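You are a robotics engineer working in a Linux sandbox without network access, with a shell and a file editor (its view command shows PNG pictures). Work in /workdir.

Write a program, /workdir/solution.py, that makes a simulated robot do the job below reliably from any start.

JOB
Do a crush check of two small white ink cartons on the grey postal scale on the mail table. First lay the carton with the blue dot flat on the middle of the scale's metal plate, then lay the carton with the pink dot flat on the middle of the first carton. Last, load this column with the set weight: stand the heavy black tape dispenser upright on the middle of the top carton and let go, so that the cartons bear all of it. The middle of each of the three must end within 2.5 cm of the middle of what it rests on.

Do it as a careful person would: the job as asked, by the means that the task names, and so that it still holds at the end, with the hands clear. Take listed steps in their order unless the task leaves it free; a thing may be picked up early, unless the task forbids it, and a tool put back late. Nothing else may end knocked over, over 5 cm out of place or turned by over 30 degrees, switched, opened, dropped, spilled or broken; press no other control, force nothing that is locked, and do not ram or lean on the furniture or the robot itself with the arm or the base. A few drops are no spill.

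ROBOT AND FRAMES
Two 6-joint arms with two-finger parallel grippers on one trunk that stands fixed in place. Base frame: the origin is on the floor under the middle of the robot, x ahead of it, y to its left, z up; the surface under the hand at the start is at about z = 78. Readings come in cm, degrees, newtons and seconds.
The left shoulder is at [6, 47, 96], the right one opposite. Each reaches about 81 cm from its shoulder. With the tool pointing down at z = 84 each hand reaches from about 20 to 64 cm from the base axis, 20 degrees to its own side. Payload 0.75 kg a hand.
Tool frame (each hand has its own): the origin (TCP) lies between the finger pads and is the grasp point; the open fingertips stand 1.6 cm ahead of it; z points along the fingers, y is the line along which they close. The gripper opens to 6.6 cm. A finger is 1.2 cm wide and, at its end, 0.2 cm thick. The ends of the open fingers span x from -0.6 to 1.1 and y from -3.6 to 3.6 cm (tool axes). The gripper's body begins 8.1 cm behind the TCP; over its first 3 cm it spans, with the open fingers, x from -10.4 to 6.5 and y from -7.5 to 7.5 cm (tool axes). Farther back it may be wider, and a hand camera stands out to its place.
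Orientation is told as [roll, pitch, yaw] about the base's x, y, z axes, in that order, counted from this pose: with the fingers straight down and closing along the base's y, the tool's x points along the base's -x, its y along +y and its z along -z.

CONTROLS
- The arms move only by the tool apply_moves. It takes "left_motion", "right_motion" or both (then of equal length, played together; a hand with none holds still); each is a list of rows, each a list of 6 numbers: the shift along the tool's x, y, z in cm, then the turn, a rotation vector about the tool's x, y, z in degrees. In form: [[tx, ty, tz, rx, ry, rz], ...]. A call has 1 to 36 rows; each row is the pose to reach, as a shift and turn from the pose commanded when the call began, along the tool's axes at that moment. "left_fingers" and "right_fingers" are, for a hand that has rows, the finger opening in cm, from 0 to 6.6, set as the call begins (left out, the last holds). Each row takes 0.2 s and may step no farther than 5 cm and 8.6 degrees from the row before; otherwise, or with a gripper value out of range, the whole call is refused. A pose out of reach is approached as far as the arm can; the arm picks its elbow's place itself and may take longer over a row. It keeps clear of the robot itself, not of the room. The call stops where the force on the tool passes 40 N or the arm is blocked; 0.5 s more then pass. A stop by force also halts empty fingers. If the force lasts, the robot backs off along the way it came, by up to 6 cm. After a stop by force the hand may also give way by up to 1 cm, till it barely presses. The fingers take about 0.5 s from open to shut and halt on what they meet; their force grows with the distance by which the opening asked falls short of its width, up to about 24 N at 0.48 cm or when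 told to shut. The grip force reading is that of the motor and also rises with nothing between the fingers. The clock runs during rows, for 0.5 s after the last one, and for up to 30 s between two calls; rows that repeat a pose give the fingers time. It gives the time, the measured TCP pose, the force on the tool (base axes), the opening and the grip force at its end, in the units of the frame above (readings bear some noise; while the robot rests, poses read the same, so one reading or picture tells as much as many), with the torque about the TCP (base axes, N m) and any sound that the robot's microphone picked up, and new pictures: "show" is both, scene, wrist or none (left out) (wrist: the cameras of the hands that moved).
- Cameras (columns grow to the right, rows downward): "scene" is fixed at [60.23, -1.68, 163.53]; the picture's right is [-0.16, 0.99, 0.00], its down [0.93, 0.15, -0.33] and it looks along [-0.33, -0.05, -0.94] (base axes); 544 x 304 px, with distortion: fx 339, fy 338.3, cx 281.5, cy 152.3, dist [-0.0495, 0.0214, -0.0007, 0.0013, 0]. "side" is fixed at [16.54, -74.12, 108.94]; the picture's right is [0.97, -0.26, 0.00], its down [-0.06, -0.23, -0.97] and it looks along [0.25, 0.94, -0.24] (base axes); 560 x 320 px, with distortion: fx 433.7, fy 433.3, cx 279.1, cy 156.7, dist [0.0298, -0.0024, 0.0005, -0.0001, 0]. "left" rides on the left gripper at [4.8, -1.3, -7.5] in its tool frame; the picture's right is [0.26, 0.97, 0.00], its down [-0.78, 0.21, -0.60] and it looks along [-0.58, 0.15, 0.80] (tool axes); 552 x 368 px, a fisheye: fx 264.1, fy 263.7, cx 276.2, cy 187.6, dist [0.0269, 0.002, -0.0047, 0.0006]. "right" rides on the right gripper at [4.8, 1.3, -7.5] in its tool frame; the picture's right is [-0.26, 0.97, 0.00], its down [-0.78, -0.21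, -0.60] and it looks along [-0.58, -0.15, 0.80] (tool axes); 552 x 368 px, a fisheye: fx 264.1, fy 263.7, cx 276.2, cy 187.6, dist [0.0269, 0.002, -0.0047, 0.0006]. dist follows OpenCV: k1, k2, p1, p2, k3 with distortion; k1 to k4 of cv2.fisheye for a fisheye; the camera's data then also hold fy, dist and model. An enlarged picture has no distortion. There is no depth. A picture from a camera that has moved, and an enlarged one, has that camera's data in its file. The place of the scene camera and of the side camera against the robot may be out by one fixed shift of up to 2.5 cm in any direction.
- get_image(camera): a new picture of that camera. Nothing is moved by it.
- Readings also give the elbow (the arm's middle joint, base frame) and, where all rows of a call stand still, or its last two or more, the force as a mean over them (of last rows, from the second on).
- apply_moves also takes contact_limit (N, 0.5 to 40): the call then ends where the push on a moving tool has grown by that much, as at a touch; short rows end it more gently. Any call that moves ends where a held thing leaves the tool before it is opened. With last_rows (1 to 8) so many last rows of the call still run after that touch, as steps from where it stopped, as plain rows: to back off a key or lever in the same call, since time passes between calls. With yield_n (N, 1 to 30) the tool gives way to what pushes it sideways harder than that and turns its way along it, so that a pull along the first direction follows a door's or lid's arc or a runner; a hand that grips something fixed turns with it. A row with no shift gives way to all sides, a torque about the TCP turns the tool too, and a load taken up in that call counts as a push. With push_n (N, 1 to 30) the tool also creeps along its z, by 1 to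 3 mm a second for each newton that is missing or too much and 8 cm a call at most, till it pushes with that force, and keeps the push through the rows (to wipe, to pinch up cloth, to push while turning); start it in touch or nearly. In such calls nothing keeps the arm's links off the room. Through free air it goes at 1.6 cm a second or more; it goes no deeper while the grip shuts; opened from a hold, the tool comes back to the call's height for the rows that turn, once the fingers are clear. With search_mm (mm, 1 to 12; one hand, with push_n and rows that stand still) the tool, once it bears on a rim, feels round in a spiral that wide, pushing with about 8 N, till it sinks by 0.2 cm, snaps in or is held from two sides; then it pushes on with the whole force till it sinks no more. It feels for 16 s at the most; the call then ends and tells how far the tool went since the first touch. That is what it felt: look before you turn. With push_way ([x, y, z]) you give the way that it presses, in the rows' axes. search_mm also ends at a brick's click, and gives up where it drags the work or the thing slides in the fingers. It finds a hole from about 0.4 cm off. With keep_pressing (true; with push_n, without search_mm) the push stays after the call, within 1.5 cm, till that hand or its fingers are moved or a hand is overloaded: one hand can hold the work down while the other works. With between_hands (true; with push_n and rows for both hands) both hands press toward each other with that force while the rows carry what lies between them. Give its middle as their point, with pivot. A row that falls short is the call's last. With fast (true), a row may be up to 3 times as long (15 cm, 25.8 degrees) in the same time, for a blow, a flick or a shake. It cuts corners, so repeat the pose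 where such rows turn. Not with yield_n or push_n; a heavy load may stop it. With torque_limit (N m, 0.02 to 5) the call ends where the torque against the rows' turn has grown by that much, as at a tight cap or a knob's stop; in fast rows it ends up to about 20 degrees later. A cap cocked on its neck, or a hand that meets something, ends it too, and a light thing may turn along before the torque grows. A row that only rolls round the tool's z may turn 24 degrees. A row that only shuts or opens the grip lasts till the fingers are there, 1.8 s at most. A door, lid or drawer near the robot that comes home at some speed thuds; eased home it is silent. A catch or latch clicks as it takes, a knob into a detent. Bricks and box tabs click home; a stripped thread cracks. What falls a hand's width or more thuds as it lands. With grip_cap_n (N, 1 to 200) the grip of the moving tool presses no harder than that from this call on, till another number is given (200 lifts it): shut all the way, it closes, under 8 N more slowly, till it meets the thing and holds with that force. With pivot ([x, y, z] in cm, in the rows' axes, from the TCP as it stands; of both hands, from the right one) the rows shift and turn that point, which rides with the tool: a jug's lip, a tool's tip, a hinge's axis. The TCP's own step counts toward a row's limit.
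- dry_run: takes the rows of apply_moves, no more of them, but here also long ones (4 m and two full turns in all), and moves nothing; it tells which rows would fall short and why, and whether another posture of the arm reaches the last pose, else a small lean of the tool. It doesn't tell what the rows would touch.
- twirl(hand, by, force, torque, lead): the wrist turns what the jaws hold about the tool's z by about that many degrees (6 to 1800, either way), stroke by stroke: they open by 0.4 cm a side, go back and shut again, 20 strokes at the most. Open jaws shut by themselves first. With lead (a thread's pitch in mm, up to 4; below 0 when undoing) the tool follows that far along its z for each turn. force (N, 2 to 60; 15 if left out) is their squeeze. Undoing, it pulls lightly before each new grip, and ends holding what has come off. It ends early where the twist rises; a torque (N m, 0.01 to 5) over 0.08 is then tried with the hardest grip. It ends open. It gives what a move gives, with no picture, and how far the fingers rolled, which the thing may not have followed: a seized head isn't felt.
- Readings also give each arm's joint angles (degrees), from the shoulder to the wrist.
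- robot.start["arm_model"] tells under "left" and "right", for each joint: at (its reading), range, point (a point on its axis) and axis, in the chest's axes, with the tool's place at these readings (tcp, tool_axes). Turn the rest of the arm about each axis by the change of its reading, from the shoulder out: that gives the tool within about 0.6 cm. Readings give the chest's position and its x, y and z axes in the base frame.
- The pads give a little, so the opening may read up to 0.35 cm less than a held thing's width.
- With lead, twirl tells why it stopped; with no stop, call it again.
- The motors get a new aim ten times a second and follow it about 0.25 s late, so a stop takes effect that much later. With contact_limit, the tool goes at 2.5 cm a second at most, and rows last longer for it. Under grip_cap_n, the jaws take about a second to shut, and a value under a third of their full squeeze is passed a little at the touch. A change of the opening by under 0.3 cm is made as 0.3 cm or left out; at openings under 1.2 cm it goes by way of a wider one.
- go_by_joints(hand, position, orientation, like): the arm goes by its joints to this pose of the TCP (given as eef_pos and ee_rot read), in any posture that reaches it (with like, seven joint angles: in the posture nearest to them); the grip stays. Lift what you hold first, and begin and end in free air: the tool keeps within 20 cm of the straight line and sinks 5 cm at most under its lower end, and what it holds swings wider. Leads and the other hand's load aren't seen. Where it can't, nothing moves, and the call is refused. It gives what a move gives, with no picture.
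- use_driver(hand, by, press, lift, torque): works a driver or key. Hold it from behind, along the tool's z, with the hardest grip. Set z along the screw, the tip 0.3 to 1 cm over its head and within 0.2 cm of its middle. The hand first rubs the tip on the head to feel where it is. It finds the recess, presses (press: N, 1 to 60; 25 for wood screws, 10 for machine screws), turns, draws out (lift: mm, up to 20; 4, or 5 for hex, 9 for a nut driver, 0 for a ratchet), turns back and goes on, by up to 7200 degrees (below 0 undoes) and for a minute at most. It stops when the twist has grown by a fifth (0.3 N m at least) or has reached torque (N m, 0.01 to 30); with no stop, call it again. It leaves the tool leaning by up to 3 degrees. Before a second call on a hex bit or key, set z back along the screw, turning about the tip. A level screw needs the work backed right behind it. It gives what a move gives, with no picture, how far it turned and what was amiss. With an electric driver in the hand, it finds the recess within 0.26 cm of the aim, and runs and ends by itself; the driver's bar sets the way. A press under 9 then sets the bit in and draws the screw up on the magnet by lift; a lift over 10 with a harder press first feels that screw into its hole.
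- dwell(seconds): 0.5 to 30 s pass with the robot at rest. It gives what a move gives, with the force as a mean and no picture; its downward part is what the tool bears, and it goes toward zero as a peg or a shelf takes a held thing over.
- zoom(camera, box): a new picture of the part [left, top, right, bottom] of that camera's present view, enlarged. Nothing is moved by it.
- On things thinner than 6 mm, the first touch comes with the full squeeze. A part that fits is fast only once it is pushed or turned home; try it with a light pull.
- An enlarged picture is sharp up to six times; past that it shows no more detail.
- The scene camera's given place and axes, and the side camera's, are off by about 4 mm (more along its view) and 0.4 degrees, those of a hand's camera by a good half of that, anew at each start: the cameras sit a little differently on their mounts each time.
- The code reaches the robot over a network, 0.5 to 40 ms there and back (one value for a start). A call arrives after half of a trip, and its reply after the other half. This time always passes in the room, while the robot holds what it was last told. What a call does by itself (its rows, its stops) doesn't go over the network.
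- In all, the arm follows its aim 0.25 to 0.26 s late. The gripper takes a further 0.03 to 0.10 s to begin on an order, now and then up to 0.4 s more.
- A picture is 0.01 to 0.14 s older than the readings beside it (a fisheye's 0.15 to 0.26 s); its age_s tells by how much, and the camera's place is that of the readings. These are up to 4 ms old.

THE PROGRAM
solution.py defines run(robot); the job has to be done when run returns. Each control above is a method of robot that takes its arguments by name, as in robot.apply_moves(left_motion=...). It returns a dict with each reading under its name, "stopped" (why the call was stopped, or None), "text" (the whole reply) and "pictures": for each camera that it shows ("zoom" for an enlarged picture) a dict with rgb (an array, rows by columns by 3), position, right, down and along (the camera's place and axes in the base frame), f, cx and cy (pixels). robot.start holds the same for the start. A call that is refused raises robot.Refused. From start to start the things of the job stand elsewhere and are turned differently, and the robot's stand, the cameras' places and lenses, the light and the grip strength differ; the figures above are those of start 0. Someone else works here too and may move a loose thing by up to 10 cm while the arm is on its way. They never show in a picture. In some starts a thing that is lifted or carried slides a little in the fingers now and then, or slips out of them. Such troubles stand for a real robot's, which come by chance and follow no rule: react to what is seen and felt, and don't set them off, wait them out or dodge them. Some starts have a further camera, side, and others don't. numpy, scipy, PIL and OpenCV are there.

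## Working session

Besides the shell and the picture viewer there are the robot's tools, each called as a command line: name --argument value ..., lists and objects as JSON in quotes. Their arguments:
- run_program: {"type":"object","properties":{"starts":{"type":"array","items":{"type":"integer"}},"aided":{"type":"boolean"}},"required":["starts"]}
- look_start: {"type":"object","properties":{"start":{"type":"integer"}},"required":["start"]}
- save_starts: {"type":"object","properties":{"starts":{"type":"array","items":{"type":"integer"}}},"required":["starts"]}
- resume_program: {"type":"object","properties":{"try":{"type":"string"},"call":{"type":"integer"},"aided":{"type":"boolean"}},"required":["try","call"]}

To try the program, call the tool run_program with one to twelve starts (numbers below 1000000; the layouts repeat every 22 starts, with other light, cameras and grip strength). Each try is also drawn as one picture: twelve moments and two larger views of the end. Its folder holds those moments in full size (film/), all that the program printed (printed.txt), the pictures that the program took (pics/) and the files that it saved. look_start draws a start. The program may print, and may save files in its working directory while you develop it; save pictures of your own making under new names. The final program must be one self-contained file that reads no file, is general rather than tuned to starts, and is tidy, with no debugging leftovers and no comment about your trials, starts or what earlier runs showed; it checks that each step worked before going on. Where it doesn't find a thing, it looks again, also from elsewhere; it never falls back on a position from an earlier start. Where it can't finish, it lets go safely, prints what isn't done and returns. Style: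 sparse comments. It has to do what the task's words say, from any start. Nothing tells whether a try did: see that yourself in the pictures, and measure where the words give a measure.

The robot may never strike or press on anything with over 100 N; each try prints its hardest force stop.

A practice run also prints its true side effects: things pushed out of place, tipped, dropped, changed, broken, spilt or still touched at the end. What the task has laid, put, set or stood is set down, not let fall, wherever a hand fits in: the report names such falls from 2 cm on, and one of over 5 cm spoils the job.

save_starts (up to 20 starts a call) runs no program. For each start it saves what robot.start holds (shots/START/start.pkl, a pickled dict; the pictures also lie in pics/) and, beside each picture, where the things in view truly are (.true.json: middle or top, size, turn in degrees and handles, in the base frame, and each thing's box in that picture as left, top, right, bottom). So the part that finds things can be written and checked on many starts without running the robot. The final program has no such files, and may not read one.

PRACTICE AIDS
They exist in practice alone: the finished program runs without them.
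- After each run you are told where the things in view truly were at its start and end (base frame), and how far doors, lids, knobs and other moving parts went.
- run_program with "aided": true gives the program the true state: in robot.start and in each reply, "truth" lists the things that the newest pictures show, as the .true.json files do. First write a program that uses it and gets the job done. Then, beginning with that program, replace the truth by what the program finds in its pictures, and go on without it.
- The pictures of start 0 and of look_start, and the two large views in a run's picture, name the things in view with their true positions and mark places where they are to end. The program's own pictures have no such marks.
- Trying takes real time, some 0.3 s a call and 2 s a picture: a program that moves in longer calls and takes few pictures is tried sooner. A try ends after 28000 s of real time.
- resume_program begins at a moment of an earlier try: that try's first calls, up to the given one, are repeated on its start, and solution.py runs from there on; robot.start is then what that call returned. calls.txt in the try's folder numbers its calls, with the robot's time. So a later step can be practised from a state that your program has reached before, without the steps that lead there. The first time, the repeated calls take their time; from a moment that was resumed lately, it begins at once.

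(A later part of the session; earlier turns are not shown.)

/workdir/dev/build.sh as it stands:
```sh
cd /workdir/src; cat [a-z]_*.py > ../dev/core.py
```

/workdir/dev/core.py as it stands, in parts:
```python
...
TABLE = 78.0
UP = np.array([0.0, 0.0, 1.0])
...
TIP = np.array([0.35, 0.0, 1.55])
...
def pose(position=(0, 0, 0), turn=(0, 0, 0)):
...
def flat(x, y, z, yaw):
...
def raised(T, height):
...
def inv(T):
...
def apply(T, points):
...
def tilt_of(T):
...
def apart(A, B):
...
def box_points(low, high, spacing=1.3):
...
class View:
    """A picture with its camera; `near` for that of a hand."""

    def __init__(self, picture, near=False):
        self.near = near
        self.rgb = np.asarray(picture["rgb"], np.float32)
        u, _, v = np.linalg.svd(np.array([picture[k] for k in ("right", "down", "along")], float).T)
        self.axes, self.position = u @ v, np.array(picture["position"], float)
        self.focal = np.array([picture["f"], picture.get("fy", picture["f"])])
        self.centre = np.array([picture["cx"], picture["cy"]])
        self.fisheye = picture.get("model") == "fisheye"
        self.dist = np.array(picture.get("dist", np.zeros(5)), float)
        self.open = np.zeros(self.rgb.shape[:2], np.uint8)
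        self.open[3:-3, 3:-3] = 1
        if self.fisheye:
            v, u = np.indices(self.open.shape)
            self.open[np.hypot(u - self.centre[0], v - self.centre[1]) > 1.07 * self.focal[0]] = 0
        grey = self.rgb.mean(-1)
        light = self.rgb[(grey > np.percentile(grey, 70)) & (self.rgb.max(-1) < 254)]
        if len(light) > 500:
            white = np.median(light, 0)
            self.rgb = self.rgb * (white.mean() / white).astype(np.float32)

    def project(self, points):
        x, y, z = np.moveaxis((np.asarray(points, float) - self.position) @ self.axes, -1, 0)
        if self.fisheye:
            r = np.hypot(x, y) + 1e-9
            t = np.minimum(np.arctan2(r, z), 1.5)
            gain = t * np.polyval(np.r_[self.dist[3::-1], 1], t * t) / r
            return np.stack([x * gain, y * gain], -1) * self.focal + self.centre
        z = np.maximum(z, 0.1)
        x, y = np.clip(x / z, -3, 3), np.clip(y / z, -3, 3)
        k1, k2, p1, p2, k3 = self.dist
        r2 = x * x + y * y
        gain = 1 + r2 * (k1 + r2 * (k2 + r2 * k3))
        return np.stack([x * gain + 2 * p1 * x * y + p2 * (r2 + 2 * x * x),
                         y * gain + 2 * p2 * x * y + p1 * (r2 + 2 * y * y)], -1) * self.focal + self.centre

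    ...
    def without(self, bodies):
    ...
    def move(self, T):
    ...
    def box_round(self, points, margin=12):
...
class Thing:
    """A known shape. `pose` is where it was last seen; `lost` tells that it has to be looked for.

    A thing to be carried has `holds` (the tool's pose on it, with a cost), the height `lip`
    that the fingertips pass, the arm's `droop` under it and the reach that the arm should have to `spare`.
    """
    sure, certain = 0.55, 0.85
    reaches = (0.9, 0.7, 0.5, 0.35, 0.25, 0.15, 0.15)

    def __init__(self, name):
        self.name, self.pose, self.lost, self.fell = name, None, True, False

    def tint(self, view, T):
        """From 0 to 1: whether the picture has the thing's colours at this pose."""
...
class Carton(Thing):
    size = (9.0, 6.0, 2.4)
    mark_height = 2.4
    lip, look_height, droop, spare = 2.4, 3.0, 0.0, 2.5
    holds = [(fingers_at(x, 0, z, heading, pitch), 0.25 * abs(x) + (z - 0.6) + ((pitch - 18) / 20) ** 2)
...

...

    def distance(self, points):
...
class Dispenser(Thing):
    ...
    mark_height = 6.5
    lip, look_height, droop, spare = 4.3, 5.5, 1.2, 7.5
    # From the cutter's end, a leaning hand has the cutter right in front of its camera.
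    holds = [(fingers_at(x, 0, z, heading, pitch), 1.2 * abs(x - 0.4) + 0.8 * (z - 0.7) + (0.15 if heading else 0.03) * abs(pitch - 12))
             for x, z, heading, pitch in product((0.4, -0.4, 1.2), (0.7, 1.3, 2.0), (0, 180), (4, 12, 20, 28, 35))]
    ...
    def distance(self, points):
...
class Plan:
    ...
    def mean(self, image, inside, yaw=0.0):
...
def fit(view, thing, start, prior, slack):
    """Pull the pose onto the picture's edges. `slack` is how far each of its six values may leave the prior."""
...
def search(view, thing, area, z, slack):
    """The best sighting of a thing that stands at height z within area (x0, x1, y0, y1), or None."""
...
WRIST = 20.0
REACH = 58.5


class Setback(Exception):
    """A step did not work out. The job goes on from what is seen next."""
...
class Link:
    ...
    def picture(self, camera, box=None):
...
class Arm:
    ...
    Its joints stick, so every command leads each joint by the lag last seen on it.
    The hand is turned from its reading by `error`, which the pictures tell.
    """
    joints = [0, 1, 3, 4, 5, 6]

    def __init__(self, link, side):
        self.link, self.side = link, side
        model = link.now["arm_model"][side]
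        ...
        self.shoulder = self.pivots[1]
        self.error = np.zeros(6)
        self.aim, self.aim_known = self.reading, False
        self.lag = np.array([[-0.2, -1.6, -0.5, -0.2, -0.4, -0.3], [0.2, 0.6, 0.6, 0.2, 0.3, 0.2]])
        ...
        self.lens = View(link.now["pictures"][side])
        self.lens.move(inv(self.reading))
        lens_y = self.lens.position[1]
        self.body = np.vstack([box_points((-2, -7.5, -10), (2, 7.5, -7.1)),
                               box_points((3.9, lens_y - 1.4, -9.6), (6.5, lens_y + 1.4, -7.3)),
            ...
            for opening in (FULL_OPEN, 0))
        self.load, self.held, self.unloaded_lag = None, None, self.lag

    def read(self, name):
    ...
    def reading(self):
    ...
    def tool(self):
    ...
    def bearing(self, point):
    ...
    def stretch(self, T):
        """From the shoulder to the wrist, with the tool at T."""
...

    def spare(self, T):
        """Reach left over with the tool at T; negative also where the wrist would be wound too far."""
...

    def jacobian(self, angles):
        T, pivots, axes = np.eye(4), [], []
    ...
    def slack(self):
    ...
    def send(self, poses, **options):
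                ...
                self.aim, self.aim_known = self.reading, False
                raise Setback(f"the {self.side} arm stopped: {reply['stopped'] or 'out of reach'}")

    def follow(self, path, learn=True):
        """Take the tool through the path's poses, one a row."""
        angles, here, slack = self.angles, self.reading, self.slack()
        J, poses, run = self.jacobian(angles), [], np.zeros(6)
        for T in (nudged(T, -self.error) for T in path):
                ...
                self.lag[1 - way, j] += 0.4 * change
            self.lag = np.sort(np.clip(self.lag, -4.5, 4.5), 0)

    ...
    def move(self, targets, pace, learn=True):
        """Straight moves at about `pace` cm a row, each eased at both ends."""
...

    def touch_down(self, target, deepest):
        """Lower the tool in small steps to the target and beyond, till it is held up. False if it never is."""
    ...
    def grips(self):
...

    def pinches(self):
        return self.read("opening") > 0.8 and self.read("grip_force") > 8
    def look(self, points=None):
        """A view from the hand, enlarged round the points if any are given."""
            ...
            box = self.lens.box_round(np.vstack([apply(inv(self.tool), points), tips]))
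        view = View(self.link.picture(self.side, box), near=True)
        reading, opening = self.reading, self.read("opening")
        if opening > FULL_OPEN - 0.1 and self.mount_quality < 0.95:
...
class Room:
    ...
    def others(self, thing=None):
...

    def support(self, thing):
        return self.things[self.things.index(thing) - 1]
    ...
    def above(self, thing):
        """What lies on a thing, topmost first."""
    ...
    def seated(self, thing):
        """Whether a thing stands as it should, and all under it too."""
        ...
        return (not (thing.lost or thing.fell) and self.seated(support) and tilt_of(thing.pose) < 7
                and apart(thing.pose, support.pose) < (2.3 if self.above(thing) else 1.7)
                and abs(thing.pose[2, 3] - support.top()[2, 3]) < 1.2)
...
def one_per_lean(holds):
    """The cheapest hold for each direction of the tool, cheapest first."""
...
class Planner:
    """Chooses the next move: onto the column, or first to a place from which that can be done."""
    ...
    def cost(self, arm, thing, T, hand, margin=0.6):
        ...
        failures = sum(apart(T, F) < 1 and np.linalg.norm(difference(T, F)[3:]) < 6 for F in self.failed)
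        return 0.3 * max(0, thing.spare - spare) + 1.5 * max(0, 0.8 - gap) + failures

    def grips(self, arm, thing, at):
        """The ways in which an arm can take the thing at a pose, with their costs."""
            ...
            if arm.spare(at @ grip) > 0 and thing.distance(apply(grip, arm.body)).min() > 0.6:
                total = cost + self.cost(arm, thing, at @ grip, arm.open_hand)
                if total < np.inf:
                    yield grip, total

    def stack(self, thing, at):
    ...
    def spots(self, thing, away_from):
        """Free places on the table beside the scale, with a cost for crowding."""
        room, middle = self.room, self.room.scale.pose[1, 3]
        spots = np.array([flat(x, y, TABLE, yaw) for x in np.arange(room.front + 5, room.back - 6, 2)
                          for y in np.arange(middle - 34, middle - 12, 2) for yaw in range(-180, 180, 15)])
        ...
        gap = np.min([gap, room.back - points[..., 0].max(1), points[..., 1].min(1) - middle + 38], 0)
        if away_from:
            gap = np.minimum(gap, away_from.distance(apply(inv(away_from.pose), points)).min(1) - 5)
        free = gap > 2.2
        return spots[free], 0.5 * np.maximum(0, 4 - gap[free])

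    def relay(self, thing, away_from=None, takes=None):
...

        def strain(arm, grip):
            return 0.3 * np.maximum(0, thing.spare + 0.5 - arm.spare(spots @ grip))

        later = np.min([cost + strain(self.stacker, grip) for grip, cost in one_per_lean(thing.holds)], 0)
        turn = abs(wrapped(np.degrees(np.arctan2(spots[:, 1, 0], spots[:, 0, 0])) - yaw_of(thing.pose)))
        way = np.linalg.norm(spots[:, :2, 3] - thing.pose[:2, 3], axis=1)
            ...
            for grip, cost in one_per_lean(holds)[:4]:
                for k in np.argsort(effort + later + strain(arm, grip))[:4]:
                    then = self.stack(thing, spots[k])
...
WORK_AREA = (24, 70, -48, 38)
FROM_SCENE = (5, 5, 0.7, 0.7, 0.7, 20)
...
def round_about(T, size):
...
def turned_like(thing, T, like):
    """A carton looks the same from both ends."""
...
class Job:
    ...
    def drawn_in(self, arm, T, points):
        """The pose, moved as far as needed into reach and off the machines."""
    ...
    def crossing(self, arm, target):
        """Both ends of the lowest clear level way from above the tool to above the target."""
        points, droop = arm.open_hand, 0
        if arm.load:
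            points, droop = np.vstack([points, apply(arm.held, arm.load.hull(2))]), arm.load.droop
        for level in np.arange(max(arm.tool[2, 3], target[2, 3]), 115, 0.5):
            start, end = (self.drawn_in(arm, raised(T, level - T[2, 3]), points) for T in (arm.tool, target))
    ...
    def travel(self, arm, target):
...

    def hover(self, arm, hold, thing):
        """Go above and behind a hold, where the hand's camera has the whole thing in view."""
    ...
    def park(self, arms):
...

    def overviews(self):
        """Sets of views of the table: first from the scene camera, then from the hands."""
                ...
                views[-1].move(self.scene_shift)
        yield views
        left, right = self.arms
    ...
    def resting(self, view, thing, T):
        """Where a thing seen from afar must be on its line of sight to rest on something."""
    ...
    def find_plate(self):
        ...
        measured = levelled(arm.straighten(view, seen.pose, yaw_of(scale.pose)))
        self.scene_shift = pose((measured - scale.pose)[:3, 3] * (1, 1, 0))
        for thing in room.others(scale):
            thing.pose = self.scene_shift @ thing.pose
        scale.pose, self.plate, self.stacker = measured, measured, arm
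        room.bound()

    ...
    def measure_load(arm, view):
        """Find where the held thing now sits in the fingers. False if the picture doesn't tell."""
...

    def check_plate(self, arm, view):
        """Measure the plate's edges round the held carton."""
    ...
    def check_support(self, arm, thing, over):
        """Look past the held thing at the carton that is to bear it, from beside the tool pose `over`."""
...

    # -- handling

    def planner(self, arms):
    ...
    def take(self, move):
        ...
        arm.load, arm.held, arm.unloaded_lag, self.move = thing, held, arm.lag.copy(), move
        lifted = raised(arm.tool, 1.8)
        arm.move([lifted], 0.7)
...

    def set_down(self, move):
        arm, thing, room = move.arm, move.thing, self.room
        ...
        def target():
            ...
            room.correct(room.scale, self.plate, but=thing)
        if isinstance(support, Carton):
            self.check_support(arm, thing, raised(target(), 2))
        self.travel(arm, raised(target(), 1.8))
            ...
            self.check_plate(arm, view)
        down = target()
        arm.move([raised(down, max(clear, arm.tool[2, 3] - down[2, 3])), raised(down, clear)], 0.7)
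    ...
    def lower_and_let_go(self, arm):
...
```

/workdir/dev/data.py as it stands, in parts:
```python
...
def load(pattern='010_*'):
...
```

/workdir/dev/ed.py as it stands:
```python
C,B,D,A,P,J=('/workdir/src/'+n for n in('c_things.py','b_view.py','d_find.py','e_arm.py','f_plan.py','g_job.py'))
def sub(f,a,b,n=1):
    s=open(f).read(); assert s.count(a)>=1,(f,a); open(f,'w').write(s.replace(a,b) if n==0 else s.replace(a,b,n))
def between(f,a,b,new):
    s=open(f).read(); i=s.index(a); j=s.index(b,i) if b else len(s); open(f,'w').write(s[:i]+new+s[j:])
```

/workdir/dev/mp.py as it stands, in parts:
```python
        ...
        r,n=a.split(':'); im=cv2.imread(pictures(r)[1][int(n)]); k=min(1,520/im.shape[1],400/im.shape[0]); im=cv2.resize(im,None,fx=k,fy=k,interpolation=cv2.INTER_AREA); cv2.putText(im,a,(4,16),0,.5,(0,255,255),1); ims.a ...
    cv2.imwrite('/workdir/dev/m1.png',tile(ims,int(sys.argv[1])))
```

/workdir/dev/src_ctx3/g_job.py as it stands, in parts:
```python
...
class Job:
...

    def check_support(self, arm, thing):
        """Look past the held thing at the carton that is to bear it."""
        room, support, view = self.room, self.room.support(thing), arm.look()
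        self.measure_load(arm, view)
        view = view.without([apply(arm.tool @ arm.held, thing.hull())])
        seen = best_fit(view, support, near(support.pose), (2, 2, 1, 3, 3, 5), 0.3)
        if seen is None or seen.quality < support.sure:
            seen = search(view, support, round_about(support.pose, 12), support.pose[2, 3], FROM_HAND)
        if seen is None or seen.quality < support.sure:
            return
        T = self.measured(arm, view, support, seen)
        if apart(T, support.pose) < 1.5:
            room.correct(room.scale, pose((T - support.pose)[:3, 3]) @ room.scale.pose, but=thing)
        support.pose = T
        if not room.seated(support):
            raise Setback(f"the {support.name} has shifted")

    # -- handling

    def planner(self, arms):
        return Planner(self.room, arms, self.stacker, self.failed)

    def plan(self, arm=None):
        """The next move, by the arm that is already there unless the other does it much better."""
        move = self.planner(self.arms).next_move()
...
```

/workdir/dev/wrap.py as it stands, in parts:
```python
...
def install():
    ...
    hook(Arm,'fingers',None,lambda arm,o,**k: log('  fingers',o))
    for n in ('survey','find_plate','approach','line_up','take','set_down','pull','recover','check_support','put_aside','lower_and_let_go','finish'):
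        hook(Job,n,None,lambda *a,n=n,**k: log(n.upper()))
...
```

View /tmp/a.png

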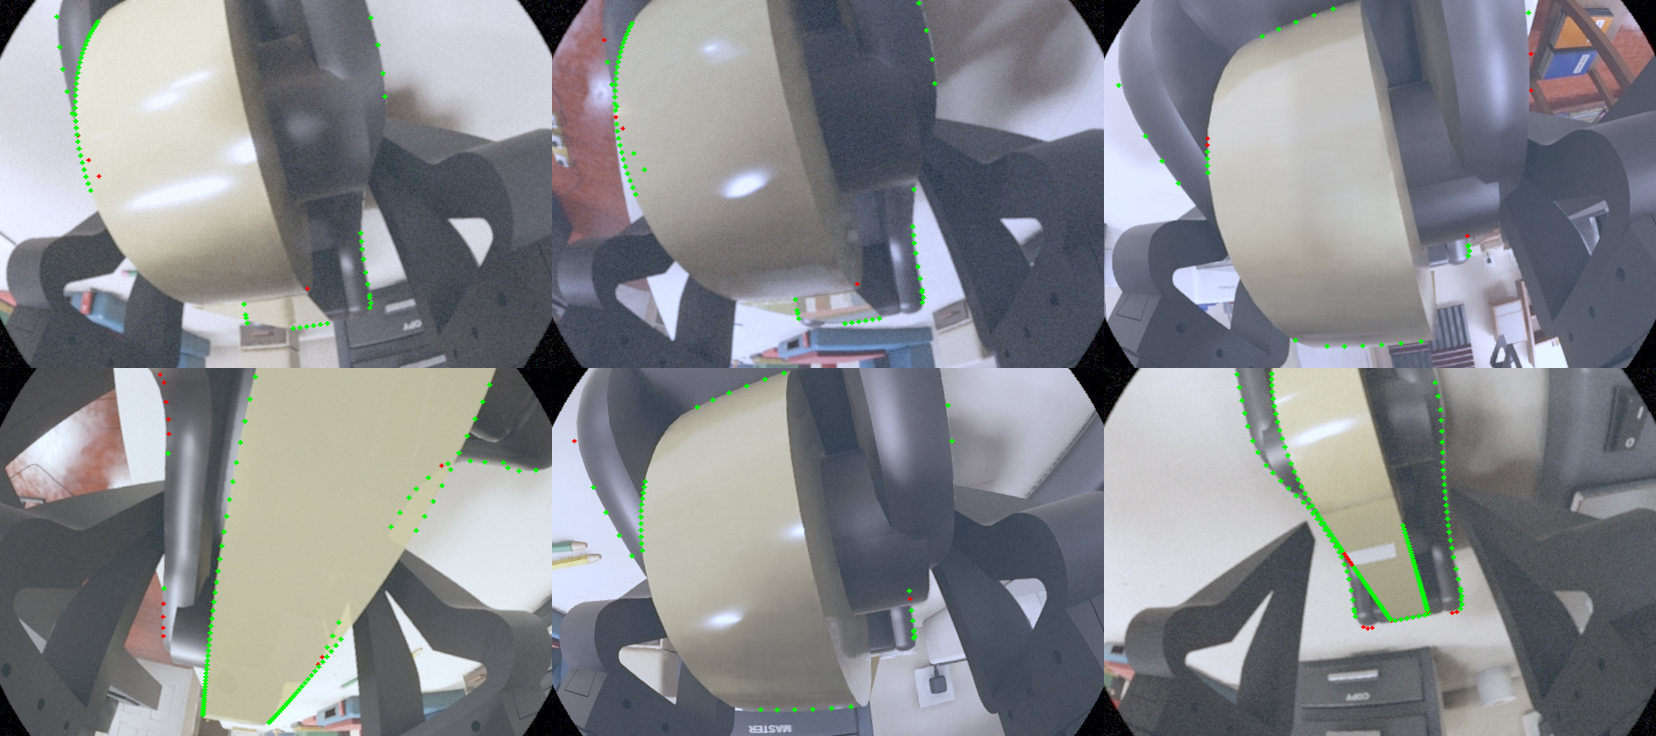

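```bash
cd /workdir/dev; cp -r ../src src_ctx4; cat > /tmp/e.py <<'E'
import sys; sys.path.insert(0,'/workdir/dev')
from ed import *
# white balance
sub(B,'''    """A picture with its camera; `near` for that of a hand."""

    def __init__(self, picture, near=False):''','''    """A picture with its camera; `near` for that of a hand. White is taken from the light parts unless given."""

    def __init__(self, picture, near=False, white=None):''')
between(B,'        grey = self.rgb.mean(-1)\n        light','    def project','''        if white is None:
            grey = self.rgb.mean(-1)
            light = self.rgb[(grey > np.percentile(grey, 70)) & (self.rgb.max(-1) < 254)]
            white = np.median(light, 0) if len(light) > 500 else np.ones(3)
        self.white = white
        self.rgb = self.rgb * (white.mean() / white).astype(np.float32)

''')
sub(A,'''        view = View(self.link.picture(self.side, box), near=True)
''','''        view = View(self.link.picture(self.side, box), True, self.white if box or self.load else None)
        self.white = view.white
''')
sub(A,'''        self.lens.move(inv(self.reading))
''','''        self.lens.move(inv(self.reading))
        self.white = self.lens.white
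''')
# arm
sub(A,'''    The hand is turned from its reading by `error`, which the pictures tell.
    """
    joints = [0, 1, 3, 4, 5, 6]
''','''    The hand is turned from its reading by `error`, which the pictures tell.
    The shoulder can raise a heavy load up to a lever of `strength`, and lower it from farther out.
    """
    joints = [0, 1, 3, 4, 5, 6]
    heavy_lag = np.array([[0, -1.4, -0.5, 0, -0.1, 0], [0, -0.5, -0.1, 0, 0, 0]])
''')
sub(A,'''        self.error = np.zeros(6)
''','''        self.error, self.strength = np.zeros(6), 53.0
''')
sub(A,'''    def spare(self, T):''','''    def lever(self, T):
        """How far out from the shoulder the weight of hand and load acts, with the tool at T."""
        return sum(np.linalg.norm(way[..., :2], axis=-1) for way in (self.stretch(T), T[..., :3, 3] - self.shoulder)) / 2

    def spare(self, T):''')
sub(A,'''raise Setback(f"the {self.side} arm stopped: {reply['stopped'] or 'out of reach'}")''',
'''raise Setback(f"the {self.side} arm " + ("was stopped" if reply["stopped"] else "fell short"))''')
sub(A,'''        angles, here, slack = self.angles, self.reading, self.slack()
        J, poses''','''        angles, here, slack = self.angles, self.reading, self.slack().clip(-MOST_LAG, MOST_LAG)
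        J, poses''')
sub(A,'np.clip(self.lag, -4.5, 4.5)','self.lag.clip(-MOST_LAG, MOST_LAG)')
sub(A,'REACH = 58.5\n','REACH = 58.5\nMOST_LAG = 4.8\n')
sub(A,'''    def touch_down(self''','''    def rise(self, target):
        """Go up to a pose. False if the arm stays well below it."""
        for _ in range(2):
            self.move([target], 0.7 if target[2, 3] < self.tool[2, 3] + 3 else 1.5)
            if self.tool[2, 3] > target[2, 3] - 0.6:
                return True
        return self.tool[2, 3] > target[2, 3] - 1.0

    def touch_down(self''')
# things
sub(C,'''    A thing to be carried has `holds` (the tool's pose on it, with a cost), the height `lip`
    that the fingertips pass, the arm's `droop` under it and the reach that the arm should have to `spare`.
''','''    A thing to be carried has `holds` (the tool's pose on it, with a cost), the height `lip`
    that the fingertips pass, and the reach that the arm should have to `spare` with it.
''')
sub(C,'lip, look_height, droop, spare = 2.4, 3.0, 0.0, 2.5','lip, look_height, spare, heavy = 2.4, 3.0, 2.5, False')
sub(C,'lip, look_height, droop, spare = 4.3, 5.5, 1.2, 7.5','lip, look_height, spare, heavy = 4.3, 5.5, 5.5, True')
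sub(C,'(0.15 if heading else 0.03) * abs(pitch - 12)','(0.15 if heading else 0.02) * abs(pitch - 12)')
# plan
sub(P,'''        return 0.3 * max(0, thing.spare - spare) + 1.5 * max(0, 0.8 - gap) + failures
''','''        return self.strain(arm, thing, T) + 1.5 * max(0, 0.8 - gap) + failures

    @staticmethod
    def strain(arm, thing, T):
        return 0.3 * np.maximum(0, thing.spare - arm.spare(T)) + 0.3 * Planner.overload(arm, thing, T)

    @staticmethod
    def overload(arm, thing, T):
        return 0.3 * thing.heavy * np.maximum(0, arm.lever(T) - arm.strength + 2.5)

    def slide(self, arm, thing, at, grip):
        """The shift along the table that brings a heavy thing to where the arm can lift it, or None."""
        room, T = self.room, at @ grip
        hull = apply(at, thing.hull(2.5))
        least = min(1.5, room.distance(hull, thing).min() - 0.1)
        for turn in (0, -20, 20, -40, 40) if at[2, 3] < TABLE + 1.5 else ():
            length = (arm.lever(T) - arm.strength + 1) / np.cos(np.radians(turn))
            way = flat(0, 0, 0, arm.bearing(T[:3, 3]) + turn)[:3, 0]
            shifts = [pose(-s * way) for s in np.linspace(0, length, 5)[1:]]
            end = apply(shifts[-1], hull)
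            if end[:, 0].mean() > room.front + 3.5 and room.margin(end) > min(1.5, room.margin(hull)) and all(
                    room.distance(apply(shift, hull), thing).min() > least
                    and self.cost(arm, thing, shift @ T, arm.open_hand, 0.3) < np.inf for shift in shifts):
                return shifts[-1]
        return None
''')
sub(P,'''                total = cost + self.cost(arm, thing, at @ grip, arm.open_hand)
                if total < np.inf:
                    yield grip, total
''','''                total = cost + self.cost(arm, thing, at @ grip, arm.open_hand) + self.overload(arm, thing, at @ grip)
                excess = thing.heavy * (arm.lever(at @ grip) - arm.strength)
                if total < np.inf and excess > 0 and self.slide(arm, thing, at, grip) is None:
                    total += 1 + excess if excess < 3 else np.inf
                if total < np.inf:
                    yield grip, total
''')
sub(P,'''    def support(self, thing):''','''    def margin(self, points):
        """How far the points stay within the free strip of table beside the scale."""
        return np.minimum(self.back - points[..., 0], points[..., 1] - self.scale.pose[1, 3] + 38).min(-1)

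    def support(self, thing):''')
between(P,'        spots = np.array([flat(x, y','        if away_from:\n            gap','''        spots = np.array([flat(x, y, TABLE, yaw) for x in np.arange(room.front + 4.5, room.back - 6, 2)
                          for y in np.arange(middle - 33, middle - 11, 1.5) for yaw in range(-180, 180, 15)])
        points = np.einsum("sij,pj->spi", spots[:, :3, :3], thing.hull(2.5)) + spots[:, None, :3, 3]
        gap = np.minimum(room.distance(points, thing).min(1), room.margin(points))
''')
sub(P,'''        return spots[free], 0.5 * np.maximum(0, 4 - gap[free])''','''        overhang = room.front - points[free, :, 0].min(1)
        return spots[free], 0.5 * np.maximum(0, 4 - gap[free]) + 0.1 * np.maximum(0, overhang + 1)''')
between(P,'\n        def strain(arm, grip):','        turn = abs(wrapped','''        later = np.min([cost + self.strain(self.stacker, thing, spots @ grip) + self.overload(self.stacker, thing, spots @ grip)
                        for grip, cost in one_per_lean(thing.holds)], 0)
''')
sub(P,'np.argsort(effort + later + strain(arm, grip))[:4]','np.argsort(effort + later + self.strain(arm, thing, spots @ grip))[:4]')
sub(P,'(2.3 if self.above(thing) else 1.7)','(2.3 if thing.heavy or self.above(thing) else 1.7)')
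# job
sub(J,'''        points, droop = arm.open_hand, 0
        if arm.load:
            points, droop = np.vstack([points, apply(arm.held, arm.load.hull(2))]), arm.load.droop
''','''        points, droop = arm.open_hand, 0
        if arm.load:
            points, droop = np.vstack([points, apply(arm.held, arm.load.hull(2))]), 1.0 * arm.load.heavy
''')
between(J,'        if arm.load:\n            arm.move(way, 2.0)','    def hover','''        if arm.load is None:
            arm.move(way + [self.drawn_in(arm, target, arm.open_hand)], 3.5)
            return
        if way[0][2, 3] > arm.tool[2, 3] + 0.5 and not arm.rise(way[0]):
            raise Setback(f"the {arm.side} arm does not get the {arm.load.name} up")
        arm.check_grip()
        arm.move(way[1:], 2.0)
        arm.check_grip()

''')
sub(A,'''    def pinches(self):''','''    def check_grip(self):
        if not self.grips():
            raise Setback(f"the {self.load.name} has slipped")

    def pinches(self):''')
between(J,'    def overviews(self):','        yield views','''    def scene_view(self, points):
        """The scene camera's view, enlarged round the points."""
        view = View(self.link.picture("scene", self.scene.box_round(apply(inv(self.scene_shift), points), 0)))
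        view.move(self.scene_shift)
        return view

    def overviews(self):
        """Sets of views of the table: first from the scene camera, then from the hands."""
        x0, x1, y0, y1 = WORK_AREA
        self.park(self.arms)
        views = [self.scene_view(box_points((x0, y, TABLE), (x1, y + 42, TABLE + 6), 99)) for y in np.linspace(y0, y1 - 42, 3)]
''')
between(J,'        self.scene_shift = pose((measured','        scale.pose, self.plate','''        shift = pose((measured - scale.pose)[:3, 3] * (1, 1, 0))
        self.scene_shift = shift @ self.scene_shift
        for thing in room.others(scale):
            thing.pose = shift @ thing.pose
''')
between(J,'    def check_plate','    # -- handling','''    def check_support(self, arm, thing):
        """See from the scene camera whether what is to bear the held thing is still in its place."""
        room, scale, support = self.room, self.room.scale, self.room.support(thing)
        view = self.scene_view(apply(scale.pose, box_points((-17, -13, 0), (12, 13, 10), 99)))
        view = view.without([apply(arm.tool @ arm.held, thing.hull()), apply(arm.tool, arm.corners), arm.forearm()])
        bare = view.without(apply(other.pose, other.hull()) for other in room.others(scale) if other is not thing)
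        plate = fit(bare, scale, scale.pose, scale.pose, FROM_SCENE)
        if plate.rim < 0.6 or apart(plate.pose, scale.pose) > 2.5:
            scale.lost, self.stacker = True, None
            raise Setback("the scale is not where it was")
        if support is scale:
            return
        view.move(pose((scale.pose - plate.pose)[:3, 3]))
        seen = search(view, support, round_about(support.pose, 12), support.pose[2, 3], FROM_SCENE)
        if seen is None or seen.quality < support.sure:
            support.lost = True
            raise Setback(f"the {support.name} is not to be seen on the scale")
        T = turned_like(support, self.resting(view, support, seen.pose), support.pose)
        if apart(T, support.pose) > 1.0:
            support.pose = T
        if not room.seated(support):
            raise Setback(f"the {support.name} has shifted")

''')
between(J,'        lifted = raised(arm.tool, 1.8)','    def set_down','''        if not self.lift(arm):
            self.lower_and_let_go(arm)
            self.failed.append(target)
            raise Setback(f"the {thing.name} is too heavy for the {arm.side} arm there")
        arm.check_grip()
        self.measure_load(arm, arm.look())
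        if apply(inv(arm.held), TIP)[2] > thing.lip - (2.1 if thing.heavy else 0.9) or tilt_of(arm.tool @ arm.held) > 10:
            self.lower_and_let_go(arm)
            raise Setback(f"the {thing.name} has slid in the fingers")

    def lift(self, arm):
        """Raise the load a little. A heavy one is first slid as near to the shoulder as it has to be."""
        thing, hold = arm.load, arm.tool
        outward = flat(0, 0, 0, arm.bearing(hold[:3, 3]))[:3, 0]
        for _ in range(3):
            if thing.heavy and arm.lever(hold) > arm.strength:
                shift = self.planner([arm]).slide(arm, thing, hold @ arm.held, inv(arm.held))
                if shift is not None:
                    hold, arm.lag = shift @ hold, arm.unloaded_lag.copy()
                    arm.move([raised(hold, 0.3)], 0.7, learn=False)
            arm.lag = arm.unloaded_lag + thing.heavy * arm.heavy_lag
            # Going a little outward keeps the frictions of shoulder and elbow from adding up in the force reading.
            if arm.rise(pose(1.8 * UP + 0.3 * outward) @ hold):
                return True
            arm.strength = min(arm.strength, arm.lever(hold)) - 2
        return False

''')
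between(J,'        if isinstance(support, Carton):\n            self.check_support','        down = target()','''            self.travel(arm, pose((-11, -11 * np.sign(arm.shoulder[1]), 1.8)) @ target())
            self.check_support(arm, thing)
        self.travel(arm, raised(target(), 1.8))
        clear = 1.2 if self.measure_load(arm, arm.look()) else thing.lip - 0.6
''')
sub(A,'''        self.load, self.held, self.unloaded_lag = None''','''        self.corners = box_points((-11.3, -7.5, -14), (6.5, 7.5, -7), 99)
        self.load, self.held, self.unloaded_lag = None''')
sub(A,'''    def jacobian(self''','''    def forearm(self):
        """The corners of a body that holds the arm from the elbow to the hand."""
        ends = self.read("elbow"), apply(self.tool, (0, 0, -WRIST)), apply(self.tool, (0, 0, -10))
        return np.vstack([box_points((-4, -4, -4), (4, 4, 4), 99) + end for end in ends])

    def jacobian(self''')
E
python3 /tmp/e.py; sh build.sh; sed -i "s/'check_support','put_aside'/'check_support','lift','put_aside'/" wrap.py; sed -i "s/ c{m.cost:.1f}\"+/ c{m.cost:.1f}\"+(f\" L{m.arm.lever(m.thing.pose@T):.0f}>{m.arm.lever(m.goal@T):.0f} d{REACH-m.arm.spare(m.thing.pose@T):.0f}>{REACH-m.arm.spare(m.goal@T):.0f}\" if m.thing.heavy else '')+/" t_plan.py; python3 t_plan.py | sed -E 's/b:sta l[^|]*\| //; s/p:sta l[^|]*\| //'
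```

```text
0 b:rel r x0.0 z0.6 p10 c4.1 ->(34,-16,105) | t:rel r x0.4 z0.7 p12 c4.0 L37>51 d35>51 ->(34,-4,-30) | t:sta l x0.4 z0.7 p35 c1.7 L54>51 d49>46 3.5s
1 b:rel r x0.0 z0.6 p20 c1.5 ->(36,-7,-30) | t:rel r x0.4 z0.7 p12 c3.2 L39>54 d38>54 ->(34,-1,-30) | t:sta l x0.4 z0.7 p35 c0.5 L50>48 d46>44 3.0s
2 p:pul r x-2.7 z2.4 p45 c8.1 ->(54,-1,0) | p:rel r x0.0 z0.6 p35 c2.9 ->(42,-1,0) | t:rel r x0.4 z0.7 p12 c3.2 L41>54 d40>54 ->(34,-1,-30) | t:sta l x0.4 z0.7 p35 c0.5 L50>48 d46>44 2.6s
3 p:pul l x5.5 z2.4 p45 c4.0 ->(49,-1,0) | t:rel r x0.4 z0.7 p35 c5.4 L52>55 d48>52 ->(38,0,0) | t:sta l x0.4 z0.7 p35 c1.9 L54>52 d51>48 2.9s
4 t:rel r x0.4 z0.7 p35 c5.7 L57>56 d53>53 ->(34,4,0) | t:sta l x0.4 z0.7 p12 c0.0 L50>50 d49>50 1.1s
5 p:rel r x0.0 z0.6 p28 c3.2 ->(36,-6,-15) | t:rel r x0.4 z0.7 p12 c3.9 L45>51 d44>51 ->(34,-4,-30) | t:sta l x0.4 z0.7 p35 c1.7 L54>51 d49>46 3.2s
6 b:rel r x-2.0 z0.6 p20 c2.8 ->(34,-10,-30) | t:rel r x0.4 z0.7 p12 c3.9 L38>51 d37>51 ->(34,-4,-30) | t:sta l x0.4 z0.7 p35 c1.7 L54>51 d49>46 3.2s
7 t:rel r x0.4 z0.7 p12 c3.0 L47>54 d46>54 ->(34,-1,-30) | t:sta l x0.4 z0.7 p35 c0.5 L50>48 d46>44 2.0s
8 b:rel r x0.0 z0.6 p20 c1.5 ->(36,-6,-15) | p:rel r x-1.0 z0.6 p20 c3.2 ->(36,-6,-15) | t:rel r x0.4 z0.7 p12 c3.8 L45>51 d44>51 ->(34,-4,-30) | t:sta l x0.4 z0.7 p35 c1.7 L54>51 d49>46 3.8s
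9 p:rel r x0.0 z0.6 p28 c2.2 ->(42,0,0) | t:rel r x0.4 z0.7 p12 c3.0 L47>54 d46>54 ->(34,-1,-30) | t:sta l x0.4 z0.7 p35 c0.5 L50>48 d46>44 2.7s
10 p:pul l x5.5 z2.4 p45 c3.6 ->(48,-1,0) | t:rel r x0.4 z0.7 p35 c4.6 L54>54 d49>53 ->(34,0,-15) | t:sta l x0.4 z0.7 p35 c0.5 L50>48 d46>44 2.5s
11 b:rel r x0.0 z0.6 p20 c1.4 ->(36,-4,0) | p:pul l x5.5 z2.4 p45 c3.0 ->(45,-2,0) | t:rel r x0.4 z0.7 p12 c3.3 L38>54 d37>54 ->(34,-1,-30) | t:sta l x0.4 z0.7 p35 c0.5 L50>48 d46>44 3.4s
12 t:rel r x0.4 z0.7 p12 c3.1 L50>54 d49>54 ->(34,-1,-30) | t:sta l x0.4 z0.7 p35 c0.5 L50>48 d46>44 2.7s
13 p:pul l x5.5 z2.4 p45 c3.9 ->(54,4,0) | t:rel r x0.4 z0.7 p35 c4.1 L53>56 d50>53 ->(34,4,0) | t:sta l x0.4 z0.7 p12 c0.0 L50>50 d49>50 1.6s
14 p:pul r x-2.7 z2.4 p45 c8.2 ->(57,-2,0) | p:rel r x-2.0 z0.6 p35 c3.4 ->(42,-1,0) | t:rel r x0.4 z0.7 p12 c3.1 L49>54 d48>54 ->(34,-1,-30) | t:sta l x0.4 z0.7 p35 c0.5 L50>48 d46>44 3.6s
15 b:rel r x-1.0 z0.6 p28 c2.0 ->(36,-6,-15) | p:rel r x0.0 z0.6 p20 c1.6 ->(36,-6,-15) | t:rel r x0.4 z0.7 p12 c3.9 L41>51 d40>51 ->(34,-4,-30) | t:sta l x0.4 z0.7 p35 c1.7 L54>51 d49>46 4.2s
16 b:rel r x0.0 z0.6 p20 c1.5 ->(36,-6,-15) | p:rel r x-1.0 z0.6 p28 c2.3 ->(36,-6,-15) | t:rel r x0.4 z0.7 p12 c4.1 L36>51 d34>51 ->(34,-4,-30) | t:sta l x0.4 z0.7 p35 c1.7 L54>51 d49>46 4.0s
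17 b:rel r x0.0 z0.6 p20 c1.5 ->(36,-6,-15) | p:rel r x-2.0 z0.6 p28 c2.6 ->(36,-6,-15) | t:rel r x0.4 z0.7 p12 c4.0 L34>51 d32>51 ->(34,-4,-30) | t:sta l x0.4 z0.7 p35 c1.7 L54>51 d49>46 3.8s
18 p:rel r x-1.0 z0.6 p28 c2.1 ->(42,-1,0) | t:rel r x0.4 z0.7 p12 c3.1 L40>54 d39>54 ->(34,-1,-30) | t:sta l x0.4 z0.7 p35 c0.5 L50>48 d46>44 2.6s
19 b:rel r x0.0 z0.6 p20 c1.5 ->(36,-6,-15) | p:rel r x0.0 z0.6 p28 c2.2 ->(36,-6,-15) | t:rel r x0.4 z0.7 p12 c4.1 L35>51 d33>51 ->(34,-4,-30) | t:sta l x0.4 z0.7 p35 c1.7 L54>51 d49>46 4.0s
20 p:rel r x0.0 z0.6 p20 c2.4 ->(36,-6,-15) | t:rel r x0.4 z0.7 p12 c3.8 L40>51 d39>51 ->(34,-4,-30) | t:sta l x0.4 z0.7 p35 c1.7 L54>51 d49>46 3.4s
21 p:pul l x5.5 z2.4 p45 c4.4 ->(50,-1,0) | t:rel r x0.4 z0.7 p20 c3.2 L51>54 d48>54 ->(34,0,-15) | t:sta l x0.4 z0.7 p35 c0.5 L50>48 d46>44 2.3s
```

run_program --starts '[0,2,4]' --aided true

```text
start 0: the program ran to its end; ended at 283 s after 159 calls; force stops 1, the hardest at 40 N; side effects: desk tape is still touched; picture: runs/023_start0/film.png
truly, at the start (base frame, cm): cyan ink box middle [38.6, -12.2, 79.2], turned 90.0 degrees; postal scale pan top [51.0, 12.0, 82.4], turned -90.0 degrees; magenta ink box middle [36.0, -4.0, 79.2], turned 90.0 degrees; tape dispenser middle [39.5, -29.1, 81.6], turned -180.0 degrees; postal scale unit switch middle [38.8, 5.0, 81.5], turned to -7.0 degrees (shut -7.0, open 7.0); postal scale tare button middle [38.8, 17.2, 81.3], slid to -0.0 (shut 0.0, open 0.2); disc duplicator check button middle [64.7, -22.3, 95.5], slid to -0.0 (shut 0.0, open 0.2); disc duplicator copy button middle [64.7, -19.0, 95.5], slid to -0.0 (shut 0.0, open 0.2); postal scale power button middle [38.8, 19.8, 81.3], slid to -0.0 (shut 0.0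, open 0.2); disc duplicator power switch middle [69.0, -22.0, 98.5], turned to -7.0 degrees (shut -7.0, open 7.0); scale pan middle [51.0, 12.0, 82.1], slid to 0.05 (shut -0.1, open 0.7); postal scale middle [48.0, 12.0, 79.5], turned -90.0 degrees; blunt pencil middle [52.0, -35.2, 78.4], turned -93.0 degrees; blunt pencil middle [55.0, -35.2, 78.4], turned -84.0 degrees; duplicator master tray middle [70.7, -16.0, 87.3], slid to 0.0 (shut 0.0, open 14.5); disc duplicator middle [75.5, -16.0, 88.0], turned -90.0 degrees
truly, at the end (base frame, cm): cyan ink box middle [51.2, 11.9, 83.5], turned -128.0 degrees; postal scale pan top [51.0, 12.0, 82.3], turned -90.0 degrees; magenta ink box middle [51.4, 11.6, 85.9], turned 52.0 degrees; tape dispenser middle [40.6, 0.6, 96.3], turned 143.0 degrees; postal scale unit switch middle [38.8, 5.0, 81.5], turned to -7.0 degrees (shut -7.0, open 7.0); scale pan middle [51.0, 12.0, 82.0], slid to 0.07 (shut -0.1, open 0.7); postal scale middle [48.0, 12.0, 79.5], turned -90.0 degrees; postal scale tare button middle [38.8, 17.2, 81.3], slid to -0.0 (shut 0.0, open 0.2); postal scale power button middle [38.8, 19.8, 81.3], slid to -0.0 (shut 0.0, open 0.2); mail table far left drawer middle [48.3, -7.2, 65.6], slid to 0.0 (shut 0.0, open 35.2); disc duplicator copy button middle [64.7, -19.0, 95.5], slid to -0.0 (shut 0.0, open 0.2); coaster with transfer middle [40.0, -61.0, 78.2], turned -85.0 degrees; disc duplicator check button middle [64.7, -22.3, 95.5], slid to -0.0 (shut 0.0, open 0.2); label printer print button middle [71.6, 13.0, 86.8], slid to -0.0 (shut 0.0, open 0.2); duplicator master tray middle [70.7, -16.0, 87.3], slid to 0.0 (shut 0.0, open 14.5); disc duplicator power switch middle [69.0, -22.0, 98.5], turned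 to -7.0 degrees (shut -7.0, open 7.0)
truly, parts that move: postal scale unit switch turns from -7 (shut) to 7 (open) degrees: -7 at the start, -7 to -7 on the way, -7 at the end; postal scale tare button slides from 0 (shut) to 2 (open) mm: -0 at the start, -0 to -0 on the way, -0 at the end; disc duplicator check button slides from 0 (shut) to 2 (open) mm: -0 at the start, -0 to -0 on the way, -0 at the end; disc duplicator copy button slides from 0 (shut) to 2 (open) mm: -0 at the start, -0 to -0 on the way, -0 at the end; postal scale power button slides from 0 (shut) to 2 (open) mm: -0 at the start, -0 to -0 on the way, -0 at the end; disc duplicator power switch turns from -7 (shut) to 7 (open) degrees: -7 at the start, -7 to -7 on the way, -7 at the end; scale pan slides from -1 (shut) to 7 (open) mm: 0.5 at the start, 0.5 to 3.2 on the way, 0.7 at the end; duplicator master tray slides from 0 (shut) to 145 (open) mm: 0 at the start, 0 to 0 on the way, 0 at the end
relay: blue carton, right hand
stack: blue carton, left hand
stack: pink carton, left hand
relay: tape dispenser, right hand
the right arm was stopped
relay: tape dispenser, right hand
stack: tape dispenser, left hand
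the tape dispenser has slid in the fingers
stack: tape dispenser, left hand
the scale is not where it was
Traceback (most recent call last):
  File "/workdir/dev/core.py", line 1509, in put_aside
    self.move = self.planner([arm]).relay(thing, self.room.support(thing), {arm: [(inv(arm.held), 0)]})
                ~~~~~~~~~~~~~~~~~~~~~~~~~^^^^^^^^^^^^^^^^^^^^^^^^^^^^^^^^^^^^^^^^^^^^^^^^^^^^^^^^^^^^^^
  File "/workdir/dev/core.py", line 1078, in relay
    later = np.min([cost + self.strain(self.stacker, thing, spots @ grip) + self.overload(self.stacker, thing, spots @ grip)
                           ~~~~~~~~~~~^^^^^^^^^^^^^^^^^^^^^^^^^^^^^^^^^^^
  File "/workdir/dev/core.py", line 1019, in strain
    return 0.3 * np.maximum(0, thing.spare - arm.spare(T)) + 0.3 * Planner.overload(arm, thing, T)
                                             ^^^^^^^^^
AttributeError: 'NoneType' object has no attribute 'spare'

During handling of the above exception, another exception occurred:

Traceback (most recent call last):
  File "/workdir/dev/core.py", line 1509, in put_aside
    self.move = self.planner([arm]).relay(thing, self.room.support(thing), {arm: [(inv(arm.held), 0)]})
                ~~~~~~~~~~~~~~~~~~~~~~~~~^^^^^^^^^^^^^^^^^^^^^^^^^^^^^^^^^^^^^^^^^^^^^^^^^^^^^^^^^^^^^^
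  File "/workdir/dev/core.py", line 1078, in relay
    later = np.min([cost + self.strain(self.stacker, thing, spots @ grip) + self.overload(self.stacker, thing, spots @ grip)
                           ~~~~~~~~~~~^^^^^^^^^^^^^^^^^^^^^^^^^^^^^^^^^^^
  File "/workdir/dev/core.py", line 1019, in strain
    return 0.3 * np.maximum(0, thing.spare - arm.spare(T)) + 0.3 * Planner.overload(arm, thing, T)
                                             ^^^^^^^^^
AttributeError: 'NoneType' object has no attribute 'spare'

start 2: the program ran to its end; ended at 335 s after 204 calls; force stops 0; side effects: none; picture: runs/023_start2/film.png
truly, at the start (base frame, cm): cyan ink box middle [33.7, -7.9, 79.2], turned 90.0 degrees; postal scale pan top [51.0, 17.0, 82.4], turned -90.0 degrees; magenta ink box middle [56.2, 2.2, 79.2], turned 90.0 degrees; tape dispenser middle [39.2, -20.2, 81.6], turned -180.0 degrees; postal scale unit switch middle [38.8, 10.0, 81.5], turned to -7.0 degrees (shut -7.0, open 7.0); postal scale tare button middle [38.8, 22.2, 81.3], slid to -0.0 (shut 0.0, open 0.2); postal scale power button middle [38.8, 24.8, 81.3], slid to -0.0 (shut 0.0, open 0.2); scale pan middle [51.0, 17.0, 82.1], slid to 0.05 (shut -0.1, open 0.7); postal scale middle [48.0, 17.0, 79.5], turned -90.0 degrees; disc duplicator copy button middle [64.7, -14.0, 95.5], slid to -0.0 (shut 0.0, open 0.2); disc duplicator check button middle [64.7, -17.3, 95.5], slid to -0.0 (shut 0.0, open 0.2); blunt pencil middle [52.0, -30.2, 78.4], turned -93.0 degrees; label printer print button middle [71.6, 18.0, 86.8], slid to -0.0 (shut 0.0, open 0.2); disc duplicator power switch middle [69.0, -17.0, 98.5], turned to -7.0 degrees (shut -7.0, open 7.0); mail table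 far left drawer middle [48.3, -2.3, 65.6], slid to 0.0 (shut 0.0, open 35.2)
truly, at the end (base frame, cm): cyan ink box middle [51.2, 16.8, 83.4], turned 59.0 degrees; postal scale pan top [51.0, 17.0, 82.2], turned -90.0 degrees; magenta ink box middle [51.3, 16.6, 85.8], turned 60.0 degrees; tape dispenser middle [50.9, 16.1, 90.6], turned 149.0 degrees; coaster with transfer middle [40.0, -56.0, 78.2], turned -85.0 degrees; postal scale power button middle [38.8, 24.8, 81.3], slid to -0.0 (shut 0.0, open 0.2); postal scale tare button middle [38.8, 22.2, 81.3], slid to -0.0 (shut 0.0, open 0.2); coaster with transfer middle [40.0, -67.0, 78.2], turned -80.0 degrees; coaster heat press power switch middle [55.5, -49.0, 80.1], turned to -7.0 degrees (shut -7.0, open 7.0); blunt pencil middle [52.0, -30.2, 78.4], turned -93.0 degrees; blunt pencil middle [55.0, -30.2, 78.4], turned -84.0 degrees; postal scale middle [48.0, 17.0, 79.5], turned -90.0 degrees; postal scale unit switch middle [38.8, 10.0, 81.5], turned to -7.0 degrees (shut -7.0, open 7.0); scale pan middle [51.0, 17.0, 81.9], slid to 0.23 (shut -0.1, open 0.7)
truly, parts that move: postal scale unit switch turns from -7 (shut) to 7 (open) degrees: -7 at the start, -7 to -7 on the way, -7 at the end; postal scale tare button slides from 0 (shut) to 2 (open) mm: -0 at the start, -0 to -0 on the way, -0 at the end; postal scale power button slides from 0 (shut) to 2 (open) mm: -0 at the start, -0 to -0 on the way, -0 at the end; scale pan slides from -1 (shut) to 7 (open) mm: 0.5 at the start, 0.5 to 2.9 on the way, 2.3 at the end; disc duplicator copy button slides from 0 (shut) to 2 (open) mm: -0 at the start, -0 to -0 on the way, -0 at the end; disc duplicator check button slides from 0 (shut) to 2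 (open) mm: -0 at the start, -0 to -0 on the way, -0 at the end; label printer print button slides from 0 (shut) to 2 (open) mm: -0 at the start, -0 to -0 on the way, -0 at the end; disc duplicator power switch turns from -7 (shut) to 7 (open) degrees: -7 at the start, -7 to -7 on the way, -7 at the end
stack: blue carton, left hand
pull: pink carton, right hand
relay: pink carton, right hand
stack: pink carton, left hand
relay: tape dispenser, right hand
stack: tape dispenser, left hand
the tape dispenser has slid in the fingers
stack: tape dispenser, left hand
the tape dispenser has slid in the fingers
stack: tape dispenser, left hand
done

start 4: the program ran to its end; ended at 271 s after 166 calls; force stops 0; side effects: none; picture: runs/023_start4/film.png
truly, at the start (base frame, cm): cyan ink box middle [33.5, 0.7, 79.2], turned 90.0 degrees; postal scale pan top [51.0, 22.0, 82.4], turned -90.0 degrees; magenta ink box middle [51.6, 0.6, 79.2], turned 90.0 degrees; tape dispenser middle [54.5, -9.1, 81.6], turned -180.0 degrees; postal scale unit switch middle [38.8, 15.0, 81.5], turned to -7.0 degrees (shut -7.0, open 7.0); postal scale tare button middle [38.8, 27.2, 81.3], slid to -0.0 (shut 0.0, open 0.2); scale pan middle [51.0, 22.0, 82.1], slid to 0.05 (shut -0.1, open 0.7); postal scale middle [48.0, 22.0, 79.5], turned -90.0 degrees; postal scale power button middle [38.8, 29.8, 81.3], slid to -0.0 (shut 0.0, open 0.2); blunt pencil middle [52.0, -25.2, 78.4], turned -93.0 degrees; disc duplicator check button middle [64.7, -12.3, 95.5], slid to -0.0 (shut 0.0, open 0.2); disc duplicator copy button middle [64.7, -9.0, 95.5], slid to -0.0 (shut 0.0, open 0.2); blunt pencil middle [55.0, -25.2, 78.4], turned -84.0 degrees; mail table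 far left drawer middle [48.3, 2.7, 65.6], slid to 0.0 (shut 0.0, open 35.2); label printer print button middle [71.6, 23.0, 86.8], slid to -0.0 (shut 0.0, open 0.2); disc duplicator power switch middle [69.0, -12.0, 98.5], turned to -7.0 degrees (shut -7.0, open 7.0)
truly, at the end (base frame, cm): cyan ink box middle [50.9, 21.2, 83.4], turned 60.0 degrees; postal scale pan top [51.0, 22.0, 82.2], turned -90.0 degrees; magenta ink box middle [50.2, 20.4, 85.8], turned 59.0 degrees; tape dispenser middle [50.6, 20.2, 90.6], turned 149.0 degrees; postal scale power button middle [38.8, 29.8, 81.3], slid to -0.0 (shut 0.0, open 0.2); coaster with transfer middle [40.0, -51.0, 78.2], turned -85.0 degrees; postal scale tare button middle [38.8, 27.2, 81.3], slid to -0.0 (shut 0.0, open 0.2); coaster with transfer middle [40.0, -62.0, 78.2], turned -80.0 degrees; coaster heat press power switch middle [55.5, -44.0, 80.1], turned to -7.0 degrees (shut -7.0, open 7.0); postal scale unit switch middle [38.8, 15.0, 81.5], turned to -7.0 degrees (shut -7.0, open 7.0); postal scale middle [48.0, 22.0, 79.5], turned -90.0 degrees; scale pan middle [51.0, 22.0, 81.9], slid to 0.22 (shut -0.1, open 0.7); blunt pencil middle [52.0, -25.2, 78.4], turned -93.0 degrees
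truly, parts that move: postal scale unit switch turns from -7 (shut) to 7 (open) degrees: -7 at the start, -7 to -7 on the way, -7 at the end; postal scale tare button slides from 0 (shut) to 2 (open) mm: -0 at the start, -0 to -0 on the way, -0 at the end; scale pan slides from -1 (shut) to 7 (open) mm: 0.5 at the start, 0.5 to 3.4 on the way, 2.2 at the end; postal scale power button slides from 0 (shut) to 2 (open) mm: -0 at the start, -0 to -0 on the way, -0 at the end; disc duplicator check button slides from 0 (shut) to 2 (open) mm: -0 at the start, -0 to -0 on the way, -0 at the end; disc duplicator copy button slides from 0 (shut) to 2 (open) mm: -0 at the start, -0 to -0 on the way, -0 at the end; mail table far left drawer slides from 0 (shut) to 352 (open) mm: 0 at the start, 0 to 0 on the way, 0 at the end; label printer print button slides from 0 (shut) to 2 (open) mm: -0 at the start, -0 to -0 on the way, -0 at the end
stack: blue carton, left hand
the left arm was stopped
stack: blue carton, left hand
stack: pink carton, left hand
relay: tape dispenser, right hand
stack: tape dispenser, left hand
the tape dispenser has slid in the fingers
stack: tape dispenser, left hand
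done
```

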